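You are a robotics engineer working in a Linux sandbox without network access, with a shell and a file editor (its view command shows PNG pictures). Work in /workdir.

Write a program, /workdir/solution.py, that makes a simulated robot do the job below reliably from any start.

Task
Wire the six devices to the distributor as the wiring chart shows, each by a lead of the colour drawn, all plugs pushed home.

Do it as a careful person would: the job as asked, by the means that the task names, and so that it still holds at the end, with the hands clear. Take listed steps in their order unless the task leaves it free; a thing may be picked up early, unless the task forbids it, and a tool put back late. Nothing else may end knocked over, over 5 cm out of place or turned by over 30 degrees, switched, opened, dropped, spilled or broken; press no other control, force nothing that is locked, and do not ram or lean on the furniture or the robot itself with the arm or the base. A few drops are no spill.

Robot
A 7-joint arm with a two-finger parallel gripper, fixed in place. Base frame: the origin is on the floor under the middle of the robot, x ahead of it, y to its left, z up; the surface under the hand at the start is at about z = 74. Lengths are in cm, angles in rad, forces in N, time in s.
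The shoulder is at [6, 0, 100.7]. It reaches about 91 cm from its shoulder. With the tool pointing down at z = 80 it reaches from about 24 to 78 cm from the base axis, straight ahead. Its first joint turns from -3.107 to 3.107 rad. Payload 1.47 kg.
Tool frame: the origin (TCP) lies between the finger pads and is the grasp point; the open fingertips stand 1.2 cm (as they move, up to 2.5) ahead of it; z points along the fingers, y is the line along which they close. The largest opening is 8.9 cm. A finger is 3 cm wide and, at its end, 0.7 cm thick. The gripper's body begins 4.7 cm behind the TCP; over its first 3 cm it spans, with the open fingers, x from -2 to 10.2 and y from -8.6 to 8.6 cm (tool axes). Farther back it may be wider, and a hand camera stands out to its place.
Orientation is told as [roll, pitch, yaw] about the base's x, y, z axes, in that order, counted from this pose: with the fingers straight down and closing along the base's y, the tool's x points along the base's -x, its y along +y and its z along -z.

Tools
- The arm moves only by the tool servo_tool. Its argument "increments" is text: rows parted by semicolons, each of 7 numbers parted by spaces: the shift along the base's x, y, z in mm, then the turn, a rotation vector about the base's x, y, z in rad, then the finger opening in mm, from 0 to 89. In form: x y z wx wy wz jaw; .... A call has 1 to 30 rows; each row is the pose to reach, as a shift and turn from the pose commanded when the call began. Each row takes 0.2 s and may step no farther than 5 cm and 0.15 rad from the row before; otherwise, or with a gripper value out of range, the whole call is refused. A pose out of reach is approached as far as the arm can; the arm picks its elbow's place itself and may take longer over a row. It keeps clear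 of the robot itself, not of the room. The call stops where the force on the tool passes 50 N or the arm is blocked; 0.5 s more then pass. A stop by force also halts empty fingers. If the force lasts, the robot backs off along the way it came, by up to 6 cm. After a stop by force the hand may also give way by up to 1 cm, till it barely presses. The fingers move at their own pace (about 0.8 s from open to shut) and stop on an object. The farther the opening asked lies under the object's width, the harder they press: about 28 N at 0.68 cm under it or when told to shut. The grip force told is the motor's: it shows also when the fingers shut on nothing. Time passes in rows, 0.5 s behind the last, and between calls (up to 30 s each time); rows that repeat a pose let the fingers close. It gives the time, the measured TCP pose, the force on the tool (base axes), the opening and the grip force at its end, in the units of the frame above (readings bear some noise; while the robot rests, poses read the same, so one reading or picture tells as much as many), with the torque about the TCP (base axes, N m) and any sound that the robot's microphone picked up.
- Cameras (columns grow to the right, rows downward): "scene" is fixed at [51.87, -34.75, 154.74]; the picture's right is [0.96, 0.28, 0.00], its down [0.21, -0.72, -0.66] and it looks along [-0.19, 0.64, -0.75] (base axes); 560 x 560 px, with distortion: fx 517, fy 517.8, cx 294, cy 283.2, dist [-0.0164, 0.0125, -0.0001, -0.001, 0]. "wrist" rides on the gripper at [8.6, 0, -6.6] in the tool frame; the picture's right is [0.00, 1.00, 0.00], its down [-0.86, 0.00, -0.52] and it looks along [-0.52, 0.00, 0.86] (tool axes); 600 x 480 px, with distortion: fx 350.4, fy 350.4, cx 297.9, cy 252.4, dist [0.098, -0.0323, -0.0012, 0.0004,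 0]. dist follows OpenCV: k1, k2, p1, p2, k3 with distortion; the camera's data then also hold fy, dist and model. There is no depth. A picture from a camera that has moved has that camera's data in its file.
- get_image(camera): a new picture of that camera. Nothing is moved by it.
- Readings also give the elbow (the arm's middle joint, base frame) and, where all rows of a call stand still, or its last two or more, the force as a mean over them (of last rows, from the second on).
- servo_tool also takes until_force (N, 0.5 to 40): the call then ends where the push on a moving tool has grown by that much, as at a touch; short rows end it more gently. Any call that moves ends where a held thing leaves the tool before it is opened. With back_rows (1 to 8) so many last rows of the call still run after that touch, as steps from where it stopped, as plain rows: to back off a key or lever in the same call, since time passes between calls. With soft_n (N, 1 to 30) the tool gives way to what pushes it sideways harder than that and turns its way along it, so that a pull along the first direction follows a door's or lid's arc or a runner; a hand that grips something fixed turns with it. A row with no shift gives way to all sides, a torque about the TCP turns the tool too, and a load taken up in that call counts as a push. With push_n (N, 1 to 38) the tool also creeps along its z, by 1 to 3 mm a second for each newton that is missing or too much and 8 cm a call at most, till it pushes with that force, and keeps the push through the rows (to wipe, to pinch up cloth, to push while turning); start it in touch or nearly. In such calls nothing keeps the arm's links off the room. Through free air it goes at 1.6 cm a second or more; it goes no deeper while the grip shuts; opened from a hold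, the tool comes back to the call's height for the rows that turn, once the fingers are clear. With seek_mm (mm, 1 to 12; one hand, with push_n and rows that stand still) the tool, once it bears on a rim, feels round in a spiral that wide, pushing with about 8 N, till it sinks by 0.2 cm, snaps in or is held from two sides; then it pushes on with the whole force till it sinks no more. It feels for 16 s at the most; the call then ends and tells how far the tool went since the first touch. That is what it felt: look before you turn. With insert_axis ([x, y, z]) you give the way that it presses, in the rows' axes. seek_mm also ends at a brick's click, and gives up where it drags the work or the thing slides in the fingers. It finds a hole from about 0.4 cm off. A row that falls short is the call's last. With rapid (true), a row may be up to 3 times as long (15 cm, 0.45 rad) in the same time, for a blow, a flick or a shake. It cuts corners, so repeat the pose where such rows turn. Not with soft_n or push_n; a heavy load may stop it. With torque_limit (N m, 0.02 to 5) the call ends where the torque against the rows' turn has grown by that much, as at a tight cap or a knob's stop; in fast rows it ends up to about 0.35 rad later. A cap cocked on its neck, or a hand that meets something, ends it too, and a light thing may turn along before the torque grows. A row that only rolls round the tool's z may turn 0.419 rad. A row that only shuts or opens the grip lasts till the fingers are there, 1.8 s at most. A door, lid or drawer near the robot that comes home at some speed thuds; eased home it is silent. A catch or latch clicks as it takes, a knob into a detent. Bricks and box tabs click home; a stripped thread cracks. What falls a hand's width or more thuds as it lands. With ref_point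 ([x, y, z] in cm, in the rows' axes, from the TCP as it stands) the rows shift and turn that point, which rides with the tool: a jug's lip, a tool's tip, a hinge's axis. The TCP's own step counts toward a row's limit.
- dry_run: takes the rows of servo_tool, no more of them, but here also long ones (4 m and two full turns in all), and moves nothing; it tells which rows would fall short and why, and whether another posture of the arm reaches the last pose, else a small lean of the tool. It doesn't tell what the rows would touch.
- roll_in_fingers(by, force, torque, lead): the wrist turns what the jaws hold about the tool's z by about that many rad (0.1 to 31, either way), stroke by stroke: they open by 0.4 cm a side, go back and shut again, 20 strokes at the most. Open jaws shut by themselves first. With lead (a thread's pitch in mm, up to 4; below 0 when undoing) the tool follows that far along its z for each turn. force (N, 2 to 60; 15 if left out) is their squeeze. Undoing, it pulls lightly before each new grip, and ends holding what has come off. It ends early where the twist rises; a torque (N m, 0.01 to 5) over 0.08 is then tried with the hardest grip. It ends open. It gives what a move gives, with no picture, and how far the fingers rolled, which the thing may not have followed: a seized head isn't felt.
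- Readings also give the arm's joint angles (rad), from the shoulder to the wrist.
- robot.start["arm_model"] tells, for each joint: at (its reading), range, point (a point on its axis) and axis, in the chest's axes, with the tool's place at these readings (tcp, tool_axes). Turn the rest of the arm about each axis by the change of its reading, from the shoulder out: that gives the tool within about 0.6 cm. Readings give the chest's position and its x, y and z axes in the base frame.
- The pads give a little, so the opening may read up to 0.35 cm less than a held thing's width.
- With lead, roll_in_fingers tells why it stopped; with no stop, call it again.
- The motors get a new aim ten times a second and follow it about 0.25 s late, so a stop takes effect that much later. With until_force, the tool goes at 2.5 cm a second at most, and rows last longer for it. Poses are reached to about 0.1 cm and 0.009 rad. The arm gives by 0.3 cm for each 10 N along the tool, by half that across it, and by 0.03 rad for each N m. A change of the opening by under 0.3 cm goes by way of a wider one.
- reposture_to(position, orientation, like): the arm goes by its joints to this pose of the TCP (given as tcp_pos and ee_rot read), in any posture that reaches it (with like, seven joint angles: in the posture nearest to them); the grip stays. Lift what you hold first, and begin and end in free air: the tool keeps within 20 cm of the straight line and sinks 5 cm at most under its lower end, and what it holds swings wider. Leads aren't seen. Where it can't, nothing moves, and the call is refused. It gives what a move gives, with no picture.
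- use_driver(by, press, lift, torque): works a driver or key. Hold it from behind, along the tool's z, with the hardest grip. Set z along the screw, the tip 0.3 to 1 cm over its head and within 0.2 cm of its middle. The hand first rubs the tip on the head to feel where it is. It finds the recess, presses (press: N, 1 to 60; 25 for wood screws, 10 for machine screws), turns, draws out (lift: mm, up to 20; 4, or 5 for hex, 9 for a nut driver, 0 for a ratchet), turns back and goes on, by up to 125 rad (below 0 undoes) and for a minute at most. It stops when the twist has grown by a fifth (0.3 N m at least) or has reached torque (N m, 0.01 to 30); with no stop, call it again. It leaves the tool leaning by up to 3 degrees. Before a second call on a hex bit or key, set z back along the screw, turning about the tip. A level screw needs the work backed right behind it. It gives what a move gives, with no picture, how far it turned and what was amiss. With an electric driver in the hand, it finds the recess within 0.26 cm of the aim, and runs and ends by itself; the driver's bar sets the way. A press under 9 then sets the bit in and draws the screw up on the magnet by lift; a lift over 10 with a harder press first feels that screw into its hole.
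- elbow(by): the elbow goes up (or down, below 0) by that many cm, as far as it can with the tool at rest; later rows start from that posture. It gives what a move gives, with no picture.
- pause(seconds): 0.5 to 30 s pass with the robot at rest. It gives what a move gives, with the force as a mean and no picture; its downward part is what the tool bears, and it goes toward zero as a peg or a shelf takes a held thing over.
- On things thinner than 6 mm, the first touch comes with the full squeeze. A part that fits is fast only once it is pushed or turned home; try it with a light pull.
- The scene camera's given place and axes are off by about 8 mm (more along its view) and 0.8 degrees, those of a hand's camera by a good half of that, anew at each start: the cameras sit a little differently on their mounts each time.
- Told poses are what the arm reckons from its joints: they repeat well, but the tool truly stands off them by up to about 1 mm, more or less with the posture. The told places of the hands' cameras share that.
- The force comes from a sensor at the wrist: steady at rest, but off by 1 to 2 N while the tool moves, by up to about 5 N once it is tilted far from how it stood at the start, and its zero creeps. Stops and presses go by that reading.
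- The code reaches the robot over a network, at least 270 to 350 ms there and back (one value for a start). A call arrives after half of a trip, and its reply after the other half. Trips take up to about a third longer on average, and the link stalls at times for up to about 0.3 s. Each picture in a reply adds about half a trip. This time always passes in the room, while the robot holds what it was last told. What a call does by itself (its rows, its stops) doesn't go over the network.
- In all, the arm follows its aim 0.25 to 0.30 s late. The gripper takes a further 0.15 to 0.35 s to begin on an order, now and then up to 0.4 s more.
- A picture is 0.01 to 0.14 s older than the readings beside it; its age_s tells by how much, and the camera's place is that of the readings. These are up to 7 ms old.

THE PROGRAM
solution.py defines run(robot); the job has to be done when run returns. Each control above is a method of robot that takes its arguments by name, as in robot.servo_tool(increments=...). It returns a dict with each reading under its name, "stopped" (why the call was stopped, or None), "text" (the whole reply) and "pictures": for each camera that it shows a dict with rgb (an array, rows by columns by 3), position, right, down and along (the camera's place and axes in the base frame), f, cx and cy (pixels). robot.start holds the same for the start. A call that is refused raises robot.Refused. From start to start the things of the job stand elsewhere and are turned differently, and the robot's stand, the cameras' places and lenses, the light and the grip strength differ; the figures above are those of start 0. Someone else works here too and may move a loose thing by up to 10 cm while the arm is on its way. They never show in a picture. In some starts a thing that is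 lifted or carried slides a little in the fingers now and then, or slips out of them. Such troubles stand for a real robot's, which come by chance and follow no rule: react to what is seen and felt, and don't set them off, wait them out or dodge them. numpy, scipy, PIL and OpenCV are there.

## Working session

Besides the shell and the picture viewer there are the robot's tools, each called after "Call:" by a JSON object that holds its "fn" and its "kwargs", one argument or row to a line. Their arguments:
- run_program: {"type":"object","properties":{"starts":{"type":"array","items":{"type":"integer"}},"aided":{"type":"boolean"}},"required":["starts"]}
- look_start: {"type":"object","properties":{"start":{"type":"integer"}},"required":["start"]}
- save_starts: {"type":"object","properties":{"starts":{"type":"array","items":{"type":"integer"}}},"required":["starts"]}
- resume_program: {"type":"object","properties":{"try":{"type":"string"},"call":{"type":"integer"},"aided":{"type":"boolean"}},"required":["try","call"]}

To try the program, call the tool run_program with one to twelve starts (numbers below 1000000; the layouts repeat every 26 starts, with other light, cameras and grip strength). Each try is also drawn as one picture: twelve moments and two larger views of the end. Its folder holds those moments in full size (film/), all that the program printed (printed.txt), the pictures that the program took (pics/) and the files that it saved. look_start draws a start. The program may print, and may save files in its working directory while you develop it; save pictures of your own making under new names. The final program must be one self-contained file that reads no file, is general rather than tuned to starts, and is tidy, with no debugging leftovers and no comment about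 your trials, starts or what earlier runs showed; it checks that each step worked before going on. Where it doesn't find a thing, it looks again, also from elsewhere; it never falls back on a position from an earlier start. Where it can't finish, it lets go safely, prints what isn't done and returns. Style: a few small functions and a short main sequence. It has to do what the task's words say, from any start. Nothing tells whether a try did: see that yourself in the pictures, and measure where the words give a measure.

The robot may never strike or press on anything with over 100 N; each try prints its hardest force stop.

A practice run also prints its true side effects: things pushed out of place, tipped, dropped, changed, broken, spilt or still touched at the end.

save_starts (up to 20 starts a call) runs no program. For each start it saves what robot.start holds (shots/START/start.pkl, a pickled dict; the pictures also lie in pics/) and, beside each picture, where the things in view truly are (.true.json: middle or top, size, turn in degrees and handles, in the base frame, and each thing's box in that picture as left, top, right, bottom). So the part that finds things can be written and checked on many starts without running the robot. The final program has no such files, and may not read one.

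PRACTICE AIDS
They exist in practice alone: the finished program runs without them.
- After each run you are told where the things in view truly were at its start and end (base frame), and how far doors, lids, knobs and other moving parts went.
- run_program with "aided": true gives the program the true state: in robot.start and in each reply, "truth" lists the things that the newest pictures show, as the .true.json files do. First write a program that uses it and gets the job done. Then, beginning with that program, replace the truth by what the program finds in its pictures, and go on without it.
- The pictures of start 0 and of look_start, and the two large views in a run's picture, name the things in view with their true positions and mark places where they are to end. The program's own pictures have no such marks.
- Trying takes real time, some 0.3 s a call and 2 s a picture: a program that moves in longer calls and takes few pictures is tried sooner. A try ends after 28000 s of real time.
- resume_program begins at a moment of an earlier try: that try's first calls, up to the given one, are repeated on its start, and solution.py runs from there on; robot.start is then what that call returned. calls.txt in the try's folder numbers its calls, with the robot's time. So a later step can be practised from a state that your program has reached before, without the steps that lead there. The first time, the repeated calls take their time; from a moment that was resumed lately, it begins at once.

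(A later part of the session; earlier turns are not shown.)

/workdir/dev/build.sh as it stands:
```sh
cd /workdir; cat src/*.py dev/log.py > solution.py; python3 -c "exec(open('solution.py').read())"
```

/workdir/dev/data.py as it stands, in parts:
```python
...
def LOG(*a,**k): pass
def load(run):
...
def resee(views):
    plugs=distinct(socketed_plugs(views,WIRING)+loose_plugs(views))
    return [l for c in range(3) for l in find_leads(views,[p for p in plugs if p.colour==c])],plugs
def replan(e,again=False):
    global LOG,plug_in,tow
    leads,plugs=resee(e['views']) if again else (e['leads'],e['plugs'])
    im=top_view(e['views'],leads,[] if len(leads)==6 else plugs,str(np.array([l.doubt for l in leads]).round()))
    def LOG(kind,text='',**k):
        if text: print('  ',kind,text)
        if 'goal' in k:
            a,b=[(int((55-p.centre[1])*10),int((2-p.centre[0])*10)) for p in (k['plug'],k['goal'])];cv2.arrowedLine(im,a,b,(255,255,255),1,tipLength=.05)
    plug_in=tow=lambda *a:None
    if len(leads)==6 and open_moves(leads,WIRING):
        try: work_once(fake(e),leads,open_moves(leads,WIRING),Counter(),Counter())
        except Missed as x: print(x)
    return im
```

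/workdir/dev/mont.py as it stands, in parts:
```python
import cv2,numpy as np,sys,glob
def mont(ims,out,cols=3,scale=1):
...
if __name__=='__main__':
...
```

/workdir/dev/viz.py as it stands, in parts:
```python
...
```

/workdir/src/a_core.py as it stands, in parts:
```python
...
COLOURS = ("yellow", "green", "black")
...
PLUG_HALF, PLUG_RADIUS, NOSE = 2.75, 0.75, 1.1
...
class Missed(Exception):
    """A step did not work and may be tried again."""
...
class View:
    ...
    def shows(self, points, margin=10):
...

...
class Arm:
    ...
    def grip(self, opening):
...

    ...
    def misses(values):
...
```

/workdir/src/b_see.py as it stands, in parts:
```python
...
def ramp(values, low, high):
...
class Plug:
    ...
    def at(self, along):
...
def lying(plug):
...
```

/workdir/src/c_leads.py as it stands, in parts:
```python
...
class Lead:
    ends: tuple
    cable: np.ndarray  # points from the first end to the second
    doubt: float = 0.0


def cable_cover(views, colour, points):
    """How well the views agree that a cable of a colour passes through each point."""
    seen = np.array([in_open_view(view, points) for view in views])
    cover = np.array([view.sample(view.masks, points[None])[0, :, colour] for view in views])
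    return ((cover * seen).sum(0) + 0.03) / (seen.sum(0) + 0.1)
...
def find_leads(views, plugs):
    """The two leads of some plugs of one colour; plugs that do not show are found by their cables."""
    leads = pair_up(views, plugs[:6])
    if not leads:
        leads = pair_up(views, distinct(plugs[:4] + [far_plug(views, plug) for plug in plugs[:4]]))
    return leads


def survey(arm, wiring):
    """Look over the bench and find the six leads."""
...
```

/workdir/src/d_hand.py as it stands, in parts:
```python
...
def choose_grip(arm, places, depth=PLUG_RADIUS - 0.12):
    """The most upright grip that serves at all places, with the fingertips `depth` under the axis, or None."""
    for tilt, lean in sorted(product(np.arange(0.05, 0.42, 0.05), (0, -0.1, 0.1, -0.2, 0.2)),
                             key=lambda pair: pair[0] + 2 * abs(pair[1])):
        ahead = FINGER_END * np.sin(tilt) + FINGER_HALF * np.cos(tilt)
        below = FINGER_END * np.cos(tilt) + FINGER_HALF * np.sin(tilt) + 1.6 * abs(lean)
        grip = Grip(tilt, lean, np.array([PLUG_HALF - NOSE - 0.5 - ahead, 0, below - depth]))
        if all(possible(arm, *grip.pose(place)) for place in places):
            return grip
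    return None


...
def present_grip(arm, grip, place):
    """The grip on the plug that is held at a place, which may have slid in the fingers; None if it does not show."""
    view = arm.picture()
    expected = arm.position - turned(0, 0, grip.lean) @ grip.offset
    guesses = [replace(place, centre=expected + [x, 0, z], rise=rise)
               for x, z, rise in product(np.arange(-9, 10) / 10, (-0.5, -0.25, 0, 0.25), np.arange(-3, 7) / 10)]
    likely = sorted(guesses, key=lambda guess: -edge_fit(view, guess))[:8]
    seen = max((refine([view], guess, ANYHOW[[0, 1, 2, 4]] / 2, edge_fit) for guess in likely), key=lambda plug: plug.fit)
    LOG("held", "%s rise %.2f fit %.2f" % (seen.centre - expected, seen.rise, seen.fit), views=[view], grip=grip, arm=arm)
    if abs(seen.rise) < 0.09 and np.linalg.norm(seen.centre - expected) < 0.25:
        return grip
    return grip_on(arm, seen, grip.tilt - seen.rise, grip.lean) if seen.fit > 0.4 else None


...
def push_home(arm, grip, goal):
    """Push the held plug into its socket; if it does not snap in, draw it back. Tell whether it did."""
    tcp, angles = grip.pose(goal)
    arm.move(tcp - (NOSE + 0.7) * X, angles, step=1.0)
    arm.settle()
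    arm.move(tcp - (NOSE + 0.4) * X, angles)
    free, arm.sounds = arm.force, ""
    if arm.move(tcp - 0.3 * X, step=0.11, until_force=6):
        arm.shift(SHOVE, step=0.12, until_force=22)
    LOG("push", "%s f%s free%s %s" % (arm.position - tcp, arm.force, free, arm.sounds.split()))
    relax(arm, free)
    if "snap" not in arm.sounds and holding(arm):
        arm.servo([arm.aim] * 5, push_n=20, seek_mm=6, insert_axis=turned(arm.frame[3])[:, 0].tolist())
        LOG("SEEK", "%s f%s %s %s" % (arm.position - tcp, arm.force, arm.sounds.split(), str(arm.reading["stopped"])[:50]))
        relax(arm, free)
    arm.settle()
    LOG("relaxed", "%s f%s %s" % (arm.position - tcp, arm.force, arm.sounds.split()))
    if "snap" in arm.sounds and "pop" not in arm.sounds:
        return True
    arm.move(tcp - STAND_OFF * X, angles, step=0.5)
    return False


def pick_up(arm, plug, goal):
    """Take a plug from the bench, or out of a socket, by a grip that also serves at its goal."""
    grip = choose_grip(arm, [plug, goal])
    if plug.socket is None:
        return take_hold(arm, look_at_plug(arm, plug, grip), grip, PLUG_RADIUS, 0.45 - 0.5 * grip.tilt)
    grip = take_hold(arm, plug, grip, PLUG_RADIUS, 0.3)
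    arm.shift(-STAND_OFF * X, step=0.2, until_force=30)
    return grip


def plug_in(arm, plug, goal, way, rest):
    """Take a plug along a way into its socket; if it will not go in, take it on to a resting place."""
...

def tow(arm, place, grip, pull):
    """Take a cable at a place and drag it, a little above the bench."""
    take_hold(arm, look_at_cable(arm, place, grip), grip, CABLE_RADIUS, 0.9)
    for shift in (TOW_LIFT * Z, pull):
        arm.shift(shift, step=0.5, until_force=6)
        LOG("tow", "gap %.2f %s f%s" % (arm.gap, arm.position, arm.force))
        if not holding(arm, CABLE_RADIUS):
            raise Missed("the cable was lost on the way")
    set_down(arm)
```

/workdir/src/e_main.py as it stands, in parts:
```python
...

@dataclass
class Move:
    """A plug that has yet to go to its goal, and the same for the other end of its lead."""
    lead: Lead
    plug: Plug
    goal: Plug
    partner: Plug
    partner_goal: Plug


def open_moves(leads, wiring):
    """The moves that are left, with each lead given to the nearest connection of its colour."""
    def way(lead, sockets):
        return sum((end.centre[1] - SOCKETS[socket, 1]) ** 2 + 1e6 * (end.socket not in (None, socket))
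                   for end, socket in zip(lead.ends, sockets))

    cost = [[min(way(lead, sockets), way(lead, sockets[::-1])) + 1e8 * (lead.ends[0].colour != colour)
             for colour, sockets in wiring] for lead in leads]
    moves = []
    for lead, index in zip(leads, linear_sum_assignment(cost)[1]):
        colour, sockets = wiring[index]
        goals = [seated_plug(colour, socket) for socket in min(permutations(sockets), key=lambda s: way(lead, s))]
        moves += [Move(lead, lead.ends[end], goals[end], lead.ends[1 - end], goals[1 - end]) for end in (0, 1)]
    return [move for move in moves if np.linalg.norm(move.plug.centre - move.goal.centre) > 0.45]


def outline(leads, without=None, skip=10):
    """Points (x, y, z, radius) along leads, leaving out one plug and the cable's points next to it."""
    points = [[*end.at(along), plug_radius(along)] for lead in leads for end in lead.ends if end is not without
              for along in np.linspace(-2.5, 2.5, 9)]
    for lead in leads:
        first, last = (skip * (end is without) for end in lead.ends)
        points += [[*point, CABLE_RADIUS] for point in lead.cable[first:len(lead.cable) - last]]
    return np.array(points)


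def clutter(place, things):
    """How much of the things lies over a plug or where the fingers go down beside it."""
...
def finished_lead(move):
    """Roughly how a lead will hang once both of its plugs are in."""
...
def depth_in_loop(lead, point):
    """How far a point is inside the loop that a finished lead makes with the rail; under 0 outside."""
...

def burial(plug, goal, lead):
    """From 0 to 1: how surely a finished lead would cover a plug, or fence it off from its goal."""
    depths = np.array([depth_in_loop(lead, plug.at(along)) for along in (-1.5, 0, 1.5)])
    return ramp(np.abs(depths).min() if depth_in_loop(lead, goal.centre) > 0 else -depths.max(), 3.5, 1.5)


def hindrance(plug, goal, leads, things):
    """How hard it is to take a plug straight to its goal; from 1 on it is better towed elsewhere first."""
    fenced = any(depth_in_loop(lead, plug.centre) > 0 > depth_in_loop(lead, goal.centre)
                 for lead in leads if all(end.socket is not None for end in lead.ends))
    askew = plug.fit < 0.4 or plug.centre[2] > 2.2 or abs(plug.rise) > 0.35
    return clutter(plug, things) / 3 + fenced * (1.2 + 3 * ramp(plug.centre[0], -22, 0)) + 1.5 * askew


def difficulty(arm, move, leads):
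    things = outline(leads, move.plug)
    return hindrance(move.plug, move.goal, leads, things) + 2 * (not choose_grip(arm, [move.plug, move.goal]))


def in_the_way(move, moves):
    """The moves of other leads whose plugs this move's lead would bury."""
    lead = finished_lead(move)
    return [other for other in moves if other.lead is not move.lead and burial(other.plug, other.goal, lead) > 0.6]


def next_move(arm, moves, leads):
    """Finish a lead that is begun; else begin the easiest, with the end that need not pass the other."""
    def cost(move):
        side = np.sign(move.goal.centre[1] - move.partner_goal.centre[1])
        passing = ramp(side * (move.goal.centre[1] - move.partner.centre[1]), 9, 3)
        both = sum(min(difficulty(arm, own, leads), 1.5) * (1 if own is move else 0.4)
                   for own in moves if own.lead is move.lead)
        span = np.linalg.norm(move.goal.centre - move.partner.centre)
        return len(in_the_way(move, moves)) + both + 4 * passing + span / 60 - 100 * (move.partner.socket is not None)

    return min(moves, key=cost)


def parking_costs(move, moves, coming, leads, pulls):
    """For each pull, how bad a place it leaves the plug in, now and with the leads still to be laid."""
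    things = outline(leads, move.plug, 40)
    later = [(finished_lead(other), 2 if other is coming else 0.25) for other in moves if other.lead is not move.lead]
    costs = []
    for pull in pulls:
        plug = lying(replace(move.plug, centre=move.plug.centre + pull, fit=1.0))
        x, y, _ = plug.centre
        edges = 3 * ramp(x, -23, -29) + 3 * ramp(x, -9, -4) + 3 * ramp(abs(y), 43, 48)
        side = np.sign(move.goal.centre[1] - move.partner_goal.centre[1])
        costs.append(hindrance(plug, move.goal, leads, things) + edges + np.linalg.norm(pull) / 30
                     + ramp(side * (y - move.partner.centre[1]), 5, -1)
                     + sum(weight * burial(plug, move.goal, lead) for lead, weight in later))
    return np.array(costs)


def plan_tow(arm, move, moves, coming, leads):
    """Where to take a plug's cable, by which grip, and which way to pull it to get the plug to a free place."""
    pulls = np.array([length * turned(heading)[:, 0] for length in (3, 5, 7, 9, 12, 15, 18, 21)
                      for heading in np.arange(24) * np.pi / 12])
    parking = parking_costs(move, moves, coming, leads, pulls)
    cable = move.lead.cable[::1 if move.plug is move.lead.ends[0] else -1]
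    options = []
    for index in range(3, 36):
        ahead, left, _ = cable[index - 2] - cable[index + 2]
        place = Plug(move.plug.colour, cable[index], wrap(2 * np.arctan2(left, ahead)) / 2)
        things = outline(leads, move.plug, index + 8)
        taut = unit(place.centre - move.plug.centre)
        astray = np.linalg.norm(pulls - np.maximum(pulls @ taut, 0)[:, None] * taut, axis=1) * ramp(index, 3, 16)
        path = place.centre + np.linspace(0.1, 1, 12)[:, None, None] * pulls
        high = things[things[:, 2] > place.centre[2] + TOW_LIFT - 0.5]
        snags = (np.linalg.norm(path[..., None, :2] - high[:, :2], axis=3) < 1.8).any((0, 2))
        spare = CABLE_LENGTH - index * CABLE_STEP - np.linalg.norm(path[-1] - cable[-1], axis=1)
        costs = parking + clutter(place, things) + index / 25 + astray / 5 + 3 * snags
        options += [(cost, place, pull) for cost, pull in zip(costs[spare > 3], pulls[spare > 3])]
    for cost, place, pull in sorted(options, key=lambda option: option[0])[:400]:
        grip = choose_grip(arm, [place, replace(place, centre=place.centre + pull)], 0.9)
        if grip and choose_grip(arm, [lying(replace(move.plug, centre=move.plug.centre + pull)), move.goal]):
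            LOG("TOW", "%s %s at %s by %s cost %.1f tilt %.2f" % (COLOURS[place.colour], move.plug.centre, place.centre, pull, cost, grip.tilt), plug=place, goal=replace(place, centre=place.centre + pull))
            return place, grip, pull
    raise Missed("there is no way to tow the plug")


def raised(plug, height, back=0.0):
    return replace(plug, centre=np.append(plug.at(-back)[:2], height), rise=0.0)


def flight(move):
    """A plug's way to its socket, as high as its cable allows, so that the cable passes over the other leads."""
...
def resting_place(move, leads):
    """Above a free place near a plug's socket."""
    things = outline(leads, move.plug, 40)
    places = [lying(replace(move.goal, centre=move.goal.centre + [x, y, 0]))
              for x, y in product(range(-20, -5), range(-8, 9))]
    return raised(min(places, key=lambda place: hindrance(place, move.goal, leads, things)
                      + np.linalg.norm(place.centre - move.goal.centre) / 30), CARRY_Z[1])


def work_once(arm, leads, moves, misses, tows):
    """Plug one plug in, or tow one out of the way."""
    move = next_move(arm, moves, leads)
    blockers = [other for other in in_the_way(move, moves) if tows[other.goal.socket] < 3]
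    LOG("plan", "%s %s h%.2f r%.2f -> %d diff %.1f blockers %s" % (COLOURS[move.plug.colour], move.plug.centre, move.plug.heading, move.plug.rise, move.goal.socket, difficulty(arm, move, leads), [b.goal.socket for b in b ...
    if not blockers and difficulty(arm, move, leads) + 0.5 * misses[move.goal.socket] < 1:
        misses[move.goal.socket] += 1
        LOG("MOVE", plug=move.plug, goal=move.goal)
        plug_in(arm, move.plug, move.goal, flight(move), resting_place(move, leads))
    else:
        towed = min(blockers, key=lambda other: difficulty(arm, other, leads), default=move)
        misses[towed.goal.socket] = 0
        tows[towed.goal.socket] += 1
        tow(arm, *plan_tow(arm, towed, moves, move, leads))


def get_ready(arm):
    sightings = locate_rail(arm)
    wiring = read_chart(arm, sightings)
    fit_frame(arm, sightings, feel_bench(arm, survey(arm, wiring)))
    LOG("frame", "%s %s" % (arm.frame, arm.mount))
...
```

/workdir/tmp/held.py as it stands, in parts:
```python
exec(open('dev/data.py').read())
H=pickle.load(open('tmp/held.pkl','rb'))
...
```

View /workdir/tmp/m.png

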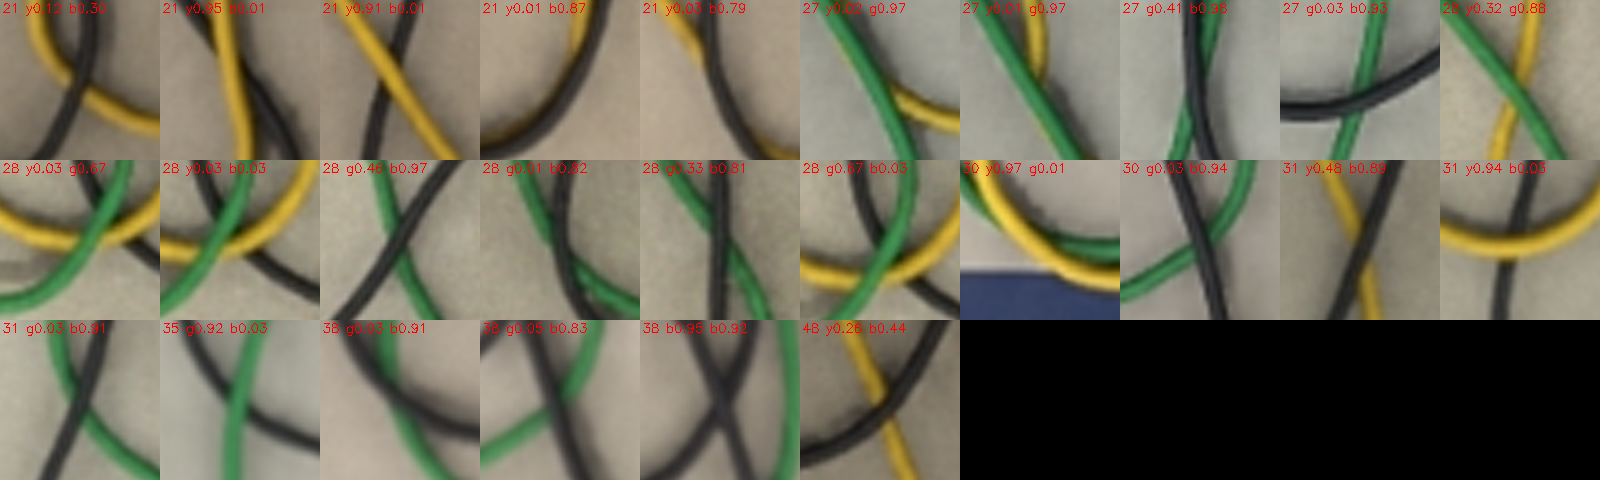

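```bash
cd /workdir && cat > dev/ed.py <<'E'
def sub(f,a,b):
    import glob;f=glob.glob('/workdir/src/%s_*.py'%f)[0] if len(f)==1 else f
    s=open(f).read();assert s.count(a)==1,(f,a,s.count(a));open(f,'w').write(s.replace(a,b))
def fun(f,name,b):
    import glob,re;f=glob.glob('/workdir/src/%s_*.py'%f)[0]
    s=open(f).read();i=s.index('\ndef %s('%name)+1;j=s.find('\n\n\n',i);j=len(s)-1 if j<0 else j
    open(f,'w').write(s[:i]+b.strip('\n')+s[j:] if b else s[:i]+s[j+3:])
E
python3 - <<'E'
exec(open('dev/ed.py').read())
sub('d','np.arange(0.05, 0.42, 0.05)','np.arange(0.1, 0.42, 0.05)')
sub('d','step=0.11, until_force=6)','step=0.11, until_force=12)')
sub('d','if abs(seen.rise) < 0.09 and np.linalg.norm(seen.centre - expected) < 0.25:','if abs(seen.rise) < 0.07 and np.linalg.norm(seen.at(PLUG_HALF) - PLUG_HALF * X - expected) < 0.18:')
sub('c','''    doubt: float = 0.0
''','''    doubt: float = 0.0
    shows: np.ndarray = None  # how well the cable shows round each point

    @property
    def finished(self):
        return all(end.socket is not None for end in self.ends)
''')
sub('c','''for plug in plugs[:4]]))
''','''for plug in plugs[:4]]))
    for lead in leads:
        lead.shows = np.min([cable_cover(views, plugs[0].colour, lead.cable + part * np.gradient(lead.cable, axis=0))
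                             for part in np.linspace(-1, 1, 13)], axis=0)
''')
sub('e','if all(end.socket is not None for end in lead.ends))','if lead.finished)')
fun('e','next_move','''
def lies_under(lead, other):
    """Whether another lead's cable hides a lead's where they cross."""
    apart = np.linalg.norm(lead.cable[:, None, :2] - other.cable[:, :2], axis=2)
    return ((apart < 0.55) & (lead.shows[:, None] < other.shows - 0.15)).any()


def harm(move, later):
    """How much trouble laying a move's lead makes for a later move."""
    if later.lead is move.lead:
        return 0
    return burial(later.plug, later.goal, finished_lead(move)) + 1.3 * lies_under(move.lead, later.lead)


def next_move(arm, moves, leads):
    """Finish a lead that is begun; else begin the best order of leads, with an end that need not pass the other."""
    def effort(move):
        side = np.sign(move.goal.centre[1] - move.partner_goal.centre[1])
        passing = ramp(side * (move.goal.centre[1] - move.partner.centre[1]), 9, 3)
        both = sum(min(difficulty(arm, own, leads), 1.5) * (1 if own is move else 0.4)
                   for own in moves if own.lead is move.lead)
        span = np.linalg.norm(move.goal.centre - move.partner.centre)
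        return both + 4 * passing + span / 60 - 100 * (move.partner.socket is not None)

    harms = np.array([[harm(move, later) for later in moves] for move in moves])
    owners = np.unique([id(move.lead) for move in moves], return_inverse=True)[1]
    turns = np.array(list(permutations(range(owners.max() + 1))))[:, owners]
    totals = (harms * (turns[:, :, None] < turns[:, None])).max(1).sum(1)
    costs = [effort(move) + 0.2 * harms[index].sum() + totals[turns[:, index] == 0].min()
             for index, move in enumerate(moves)]
    return moves[np.argmin(costs)]


def ploughing(points, pulls, things):
    """For each pull, how far some points would shove things ahead of them."""
    offsets = (things[:, None, :2] - points[:, :2]).reshape(-1, 2) @ [1, 1j]
    ways = pulls[:, :2] @ [1, 1j]
    relative = offsets[np.abs(offsets) < np.abs(ways).max() + 1, None] * np.abs(ways) / ways
    met = np.where((relative.real > 0) & (np.abs(relative.imag) < 0.6), relative.real, np.inf)
    return np.maximum(np.abs(ways) + 1 - met.min(0, initial=np.inf), 0)
''')
sub('e','''    partner_goal: Plug
''','''    partner_goal: Plug

    @property
    def cable(self):
        return self.lead.cable[::1 if self.plug is self.lead.ends[0] else -1]
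''')
sub('e','''    cable = move.lead.cable[::1 if move.plug is move.lead.ends[0] else -1]
    options = []
''','''    cable, options = move.cable, []
''')
sub('e','    return np.array(points)\n','    return np.reshape(points, (-1, 4))\n')
fun('e','parking_costs','''
def parking_costs(move, moves, coming, leads, pulls):
    """For each pull, how bad a place it leaves the plug in, now and with the leads still to be laid."""
    things = outline(leads, move.plug, 40)
    loose = outline([lead for lead in leads if lead is not move.lead and not lead.finished])
    later = [(finished_lead(other), 2 if other is coming else 0.25) for other in moves if other.lead is not move.lead]
    near, far = np.vstack([move.plug.centre, move.cable[:16]]), np.vstack([move.partner.centre, move.cable[-16:]])
    costs = (ploughing(np.vstack([near, move.cable[16:36]]), pulls, loose) + ploughing(near, pulls, far)) / 6
    for index, pull in enumerate(pulls):
        plug = lying(replace(move.plug, centre=move.plug.centre + pull, fit=1.0))
        x, y, _ = plug.centre
        edges = ramp(x, -23, -29) + ramp(x, -9, -4) + ramp(abs(y), 43, 48)
        edges += ramp(move.partner.centre[0] + 0.7 * pull[0], -25, -31)
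        costs[index] += (hindrance(plug, move.goal, leads, things) + 3 * edges + np.linalg.norm(pull) / 30
                         + sum(weight * burial(plug, move.goal, lead, 1.0) for lead, weight in later))
    return costs
''')
sub('e','def burial(plug, goal, lead):','def burial(plug, goal, lead, margin=0.0):')
sub('e','''    return ramp(np.abs(depths).min() if depth_in_loop(lead, goal.centre) > 0 else -depths.max(), 3.5, 1.5)''',
'''    room = np.abs(depths).min() if depth_in_loop(lead, goal.centre) > 0 else -depths.max()
    return ramp(room - margin, 3.5, 1.5)''')
sub('e','''def plan_tow(arm, move, moves, coming, leads):
    """Where to take a plug's cable, by which grip, and which way to pull it to get the plug to a free place."""''',
'''def plan_tow(arm, move, moves, coming, leads, tried):
    """The best tow that gets a plug to a free place, or None; the more were tried, the more it varies."""''')
sub('e','''    parking = parking_costs(move, moves, coming, leads, pulls)
''','''    chance = np.random.default_rng(tried).uniform(0, 0.25 * min(tried, 6), len(pulls))
    parking = parking_costs(move, moves, coming, leads, pulls) + chance
''')
sub('e','astray / 5 + 3 * snags','astray / 5 + 3 * snags + chance[index]')
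s=open('src/e_main.py').read();i=s.index('            LOG("TOW"');j=s.index('def raised')
open('src/e_main.py','w').write(s[:i]+'''            return Tow(move, place, grip, pull, cost)
    return None


'''+s[j:])
sub('e','''def open_moves(''','''@dataclass
class Tow:
    """Where and how to take the cable of a move's plug, and which way to pull it."""
    move: Move
    place: Plug
    grip: Grip
    pull: np.ndarray
    cost: float


def open_moves(''')
sub('d','def tow(arm','def drag(arm')
fun('e','work_once','''
def work_once(arm, leads, moves, misses, tows):
    """Plug one plug in, or tow one to a better place."""
    move = next_move(arm, moves, leads)
    hard = difficulty(arm, move, leads) + 0.35 * misses[move.goal.socket] >= 1
    wanted = [other for other in in_the_way(move, moves) if tows[other.goal.socket] < 3] + [move] * int(hard)
    plans = [plan_tow(arm, other, moves, move, leads, tows[other.goal.socket]) for other in wanted]
    plans = [plan for plan in plans if plan and (plan.move is move or plan.cost < 2)]
    LOG("plan", "%s %s h%.2f r%.2f -> %d diff %.1f wanted %s" % (COLOURS[move.plug.colour], move.plug.centre, move.plug.heading, move.plug.rise, move.goal.socket, difficulty(arm, move, leads), [b.goal.socket for b in wanted]))
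    if plans:
        tow = min(plans, key=lambda plan: plan.cost)
        LOG("TOW", "%s %s at %s by %s cost %.1f tilt %.2f" % (COLOURS[tow.place.colour], tow.move.plug.centre, tow.place.centre, tow.pull, tow.cost, tow.grip.tilt), plug=tow.place, goal=replace(tow.place, centre=tow.place.centre + tow.pull))
        misses[tow.move.goal.socket] = 0
        tows[tow.move.goal.socket] += 1
        drag(arm, tow.place, tow.grip, tow.pull)
    else:
        misses[move.goal.socket] += 1
        LOG("MOVE", plug=move.plug, goal=move.goal)
        plug_in(arm, move.plug, move.goal, flight(move), resting_place(move, leads))
''')
sub('d','''    if plug.socket is None:
        return take''','''    if grip is None:
        raise Missed("the plug cannot be reached")
    if plug.socket is None:
        return take''')
sub('dev/data.py','plug_in,tow','plug_in,drag');sub('dev/data.py','plug_in=tow=','plug_in=drag=')
E
sh dev/build.sh; python3 - <<'E'
exec(open('/workdir/dev/data.py').read())
ims=[]
for r,k in ((21,1),(27,1),(28,1),(30,1),(31,1),(35,1),(38,1),(48,1),(35,4),(21,13),(21,24),(35,12)):
    e=[e for e in load('011_start%d'%r) if e['kind']=='survey'][k];print(r,k);t=time.time()
    ims.append(cv2.resize(replan(e,True),None,fx=.6,fy=.6,interpolation=cv2.INTER_AREA))
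cv2.imwrite('/workdir/tmp/m.jpg',np.vstack([np.hstack(ims[i:i+3]) for i in range(0,len(ims),3)]))
E
```

```text
21 1
   plan green [-6.78 -7.42  0.69] h-0.12 r0.01 -> 11 diff 0.0 wanted [5, 8]
   TOW black [-14.54 -16.5    0.6 ] at [-18.58 -19.22   0.3 ] by [4.83 1.29 0.  ] cost 1.7 tilt 0.10
27 1
   plan black [-6.96  8.54  0.7 ] h0.11 r0.01 -> 2 diff 0.0 wanted [4]
28 1
   plan black [-12.84 -22.32   0.77] h-0.66 r-0.00 -> 10 diff 0.0 wanted []
30 1
   plan black [-17.52 -13.79   0.7 ] h0.21 r-0.03 -> 10 diff 0.0 wanted [11, 7]
   TOW green [ -6.56 -10.28   0.67] at [-11.41  -9.96   0.33] by [-2.5   4.33  0.  ] cost 1.3 tilt 0.10
31 1
   plan black [-15.84 -14.5    0.61] h-0.07 r0.00 -> 10 diff 0.0 wanted []
35 1
   plan yellow [-13.01  15.91   0.71] h-0.45 r-0.01 -> 4 diff 0.0 wanted [6]
   TOW green [-17.33  30.53   0.77] at [-21.93  32.19   0.88] by [-2.12  2.12  0.  ] cost 0.2 tilt 0.10
38 1
   plan black [-8.26  0.83  0.55] h0.08 r0.01 -> 2 diff 0.0 wanted [0, 6]
   TOW green [-14.77  22.05   0.56] at [-19.13  24.26   0.62] by [-6.36  6.36  0.  ] cost 0.4 tilt 0.10
48 1
   plan black [-7.83 11.3   0.65] h-0.44 r0.01 -> 2 diff 0.0 wanted [4]
35 4
   plan black [-14.8  -14.79   0.61] h-0.23 r0.00 -> 8 diff 0.0 wanted [5]
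   TOW yellow [ -6.62 -27.94   0.6 ] at [-10.9  -25.58   0.54] by [-15.   0.   0.] cost 1.2 tilt 0.20
21 13
   plan green [-6.76 -7.42  0.68] h-0.12 r0.01 -> 11 diff 0.0 wanted [5]
   TOW yellow [ -5.07 -33.59   0.79] at [ -8.88 -30.53   0.97] by [-18.19  10.5    0.  ] cost 0.9 tilt 0.25
21 24
   plan yellow [-23.12 -32.44   0.74] h-1.29 r0.00 -> 5 diff 2.3 wanted [5]
   TOW yellow [-23.12 -32.44   0.74] at [-21.94 -13.35   0.23] by [-0.78 -2.9   0.  ] cost 2.9 tilt 0.10
35 12
   plan green [-12.95   5.25   0.7 ] h-0.76 r-0.02 -> 11 diff 1.2 wanted [11]
   TOW green [-12.95   5.25   0.7 ] at [-25.45  17.61   0.87] by [-3.  0.  0.] cost 2.6 tilt 0.10
```

View /workdir/tmp/m.jpg

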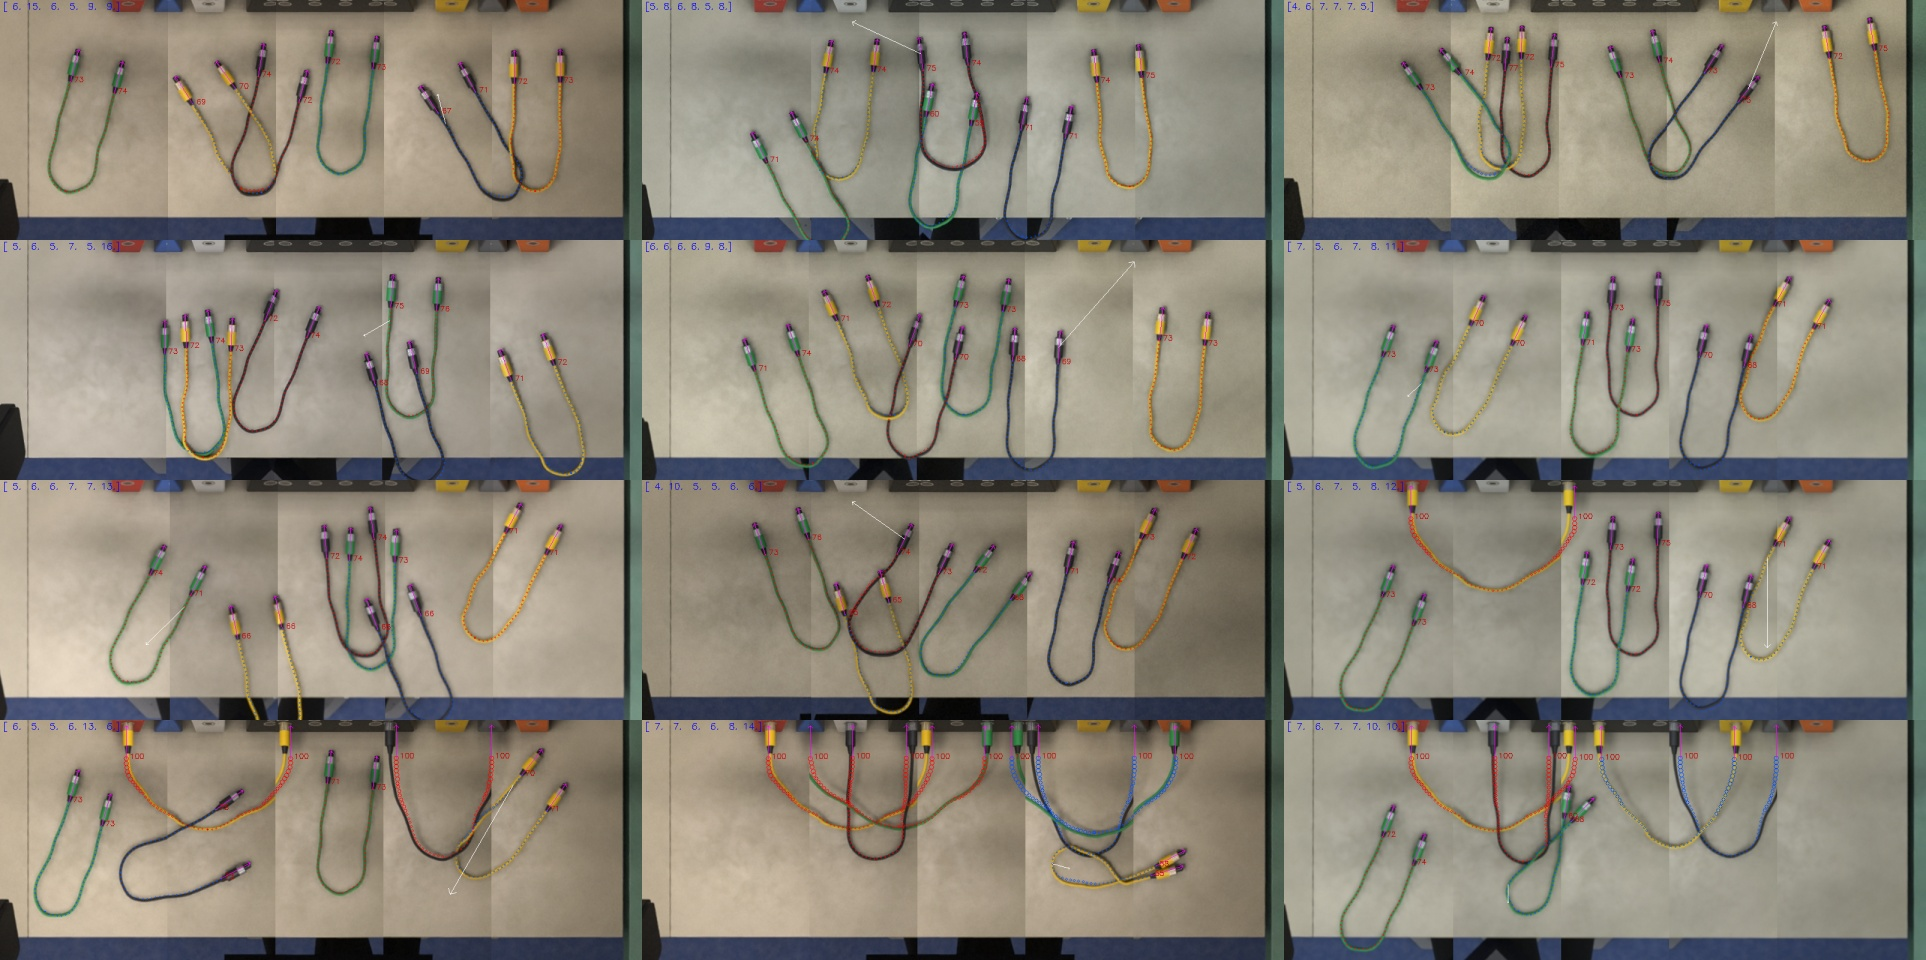

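```bash
cd /workdir && python3 - <<'E'
exec(open('dev/ed.py').read())
fun('e','depth_in_loop','')
fun('e','burial','''
def burial(plug, lead, margin=0.0):
    """From 0 to 1: how surely a finished lead would cover a plug."""
    room = min(np.linalg.norm((lead.cable - plug.at(along))[:, :2], axis=1).min() for along in (-1.5, 0, 1.5))
    return ramp(room - margin, 3.5, 1.5)
''')
fun('e','hindrance','''
def hindrance(plug, things):
    """How hard it is to pick a plug up; from 1 on it is better towed elsewhere first."""
    askew = plug.fit < 0.4 or plug.centre[2] > 2.2 or abs(plug.rise) > 0.35
    return clutter(plug, things) / 3 + 1.5 * askew
''')
fun('e','difficulty','''
def difficulty(arm, move, leads):
    return hindrance(move.plug, outline(leads, move.plug)) + 2 * (not choose_grip(arm, [move.plug, move.goal]))
''')
sub('e','burial(other.plug, other.goal, lead)','burial(other.plug, lead)')
sub('e','burial(later.plug, later.goal, finished','burial(later.plug, finished')
sub('e','burial(plug, move.goal, lead, 1.0)','burial(plug, lead, 1.0)')
sub('e','hindrance(plug, move.goal, leads, things) + 3 * edges + np.linalg.norm(pull) / 30','hindrance(plug, things) + 3 * edges + pull @ pull / 200')
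sub('e','hindrance(place, move.goal, leads, things)','hindrance(place, things)')
sub('e','(3, 5, 7, 9, 12, 15, 18, 21)','(3, 5, 7, 9, 12, 15)')
sub('e','hard = difficulty(','hard = move.plug.socket is None and difficulty(')
E
sh dev/build.sh; python3 - <<'E'
exec(open('/workdir/dev/data.py').read())
for r in (21,27,28,30,31,35,38,48):
    e=[e for e in load('011_start%d'%r) if e['kind']=='survey'][1]
    L=sorted(resee(e['views'])[0],key=lambda l:-l.ends[0].centre[1]-l.ends[1].centre[1]);n=['ygb'[l.ends[0].colour]+str(i) for i,l in enumerate(L)]
    out=[]
    for i,j in permutations(range(6),2):
        if lies_under(L[i],L[j]):
            ap=np.linalg.norm(L[i].cable[:,None,:2]-L[j].cable[:,:2],axis=2);d=L[j].shows-L[i].shows[:,None]
            out.append('%s<%s(%.2f)'%(n[i],n[j],d[ap<.55].max()))
    print(r,*out)
E
```

```text
21 y1<b2(0.83) b2<y1(0.88) b4<y5(0.95)
27 y1<g0(0.95) g3<b2(0.79)
28 g0<b2(0.49) y1<g0(0.79) b2<g0(0.55) b2<y1(0.73) g3<b4(0.92)
30 g0<y1(0.95) g4<b3(0.91)
31 y1<b2(0.41) b2<y1(0.91) g3<b2(0.89)
35 b3<g2(0.90) b4<y5(0.28)
38 g3<b2(0.88) g3<b4(0.86)
48 y1<b2(0.88)
```

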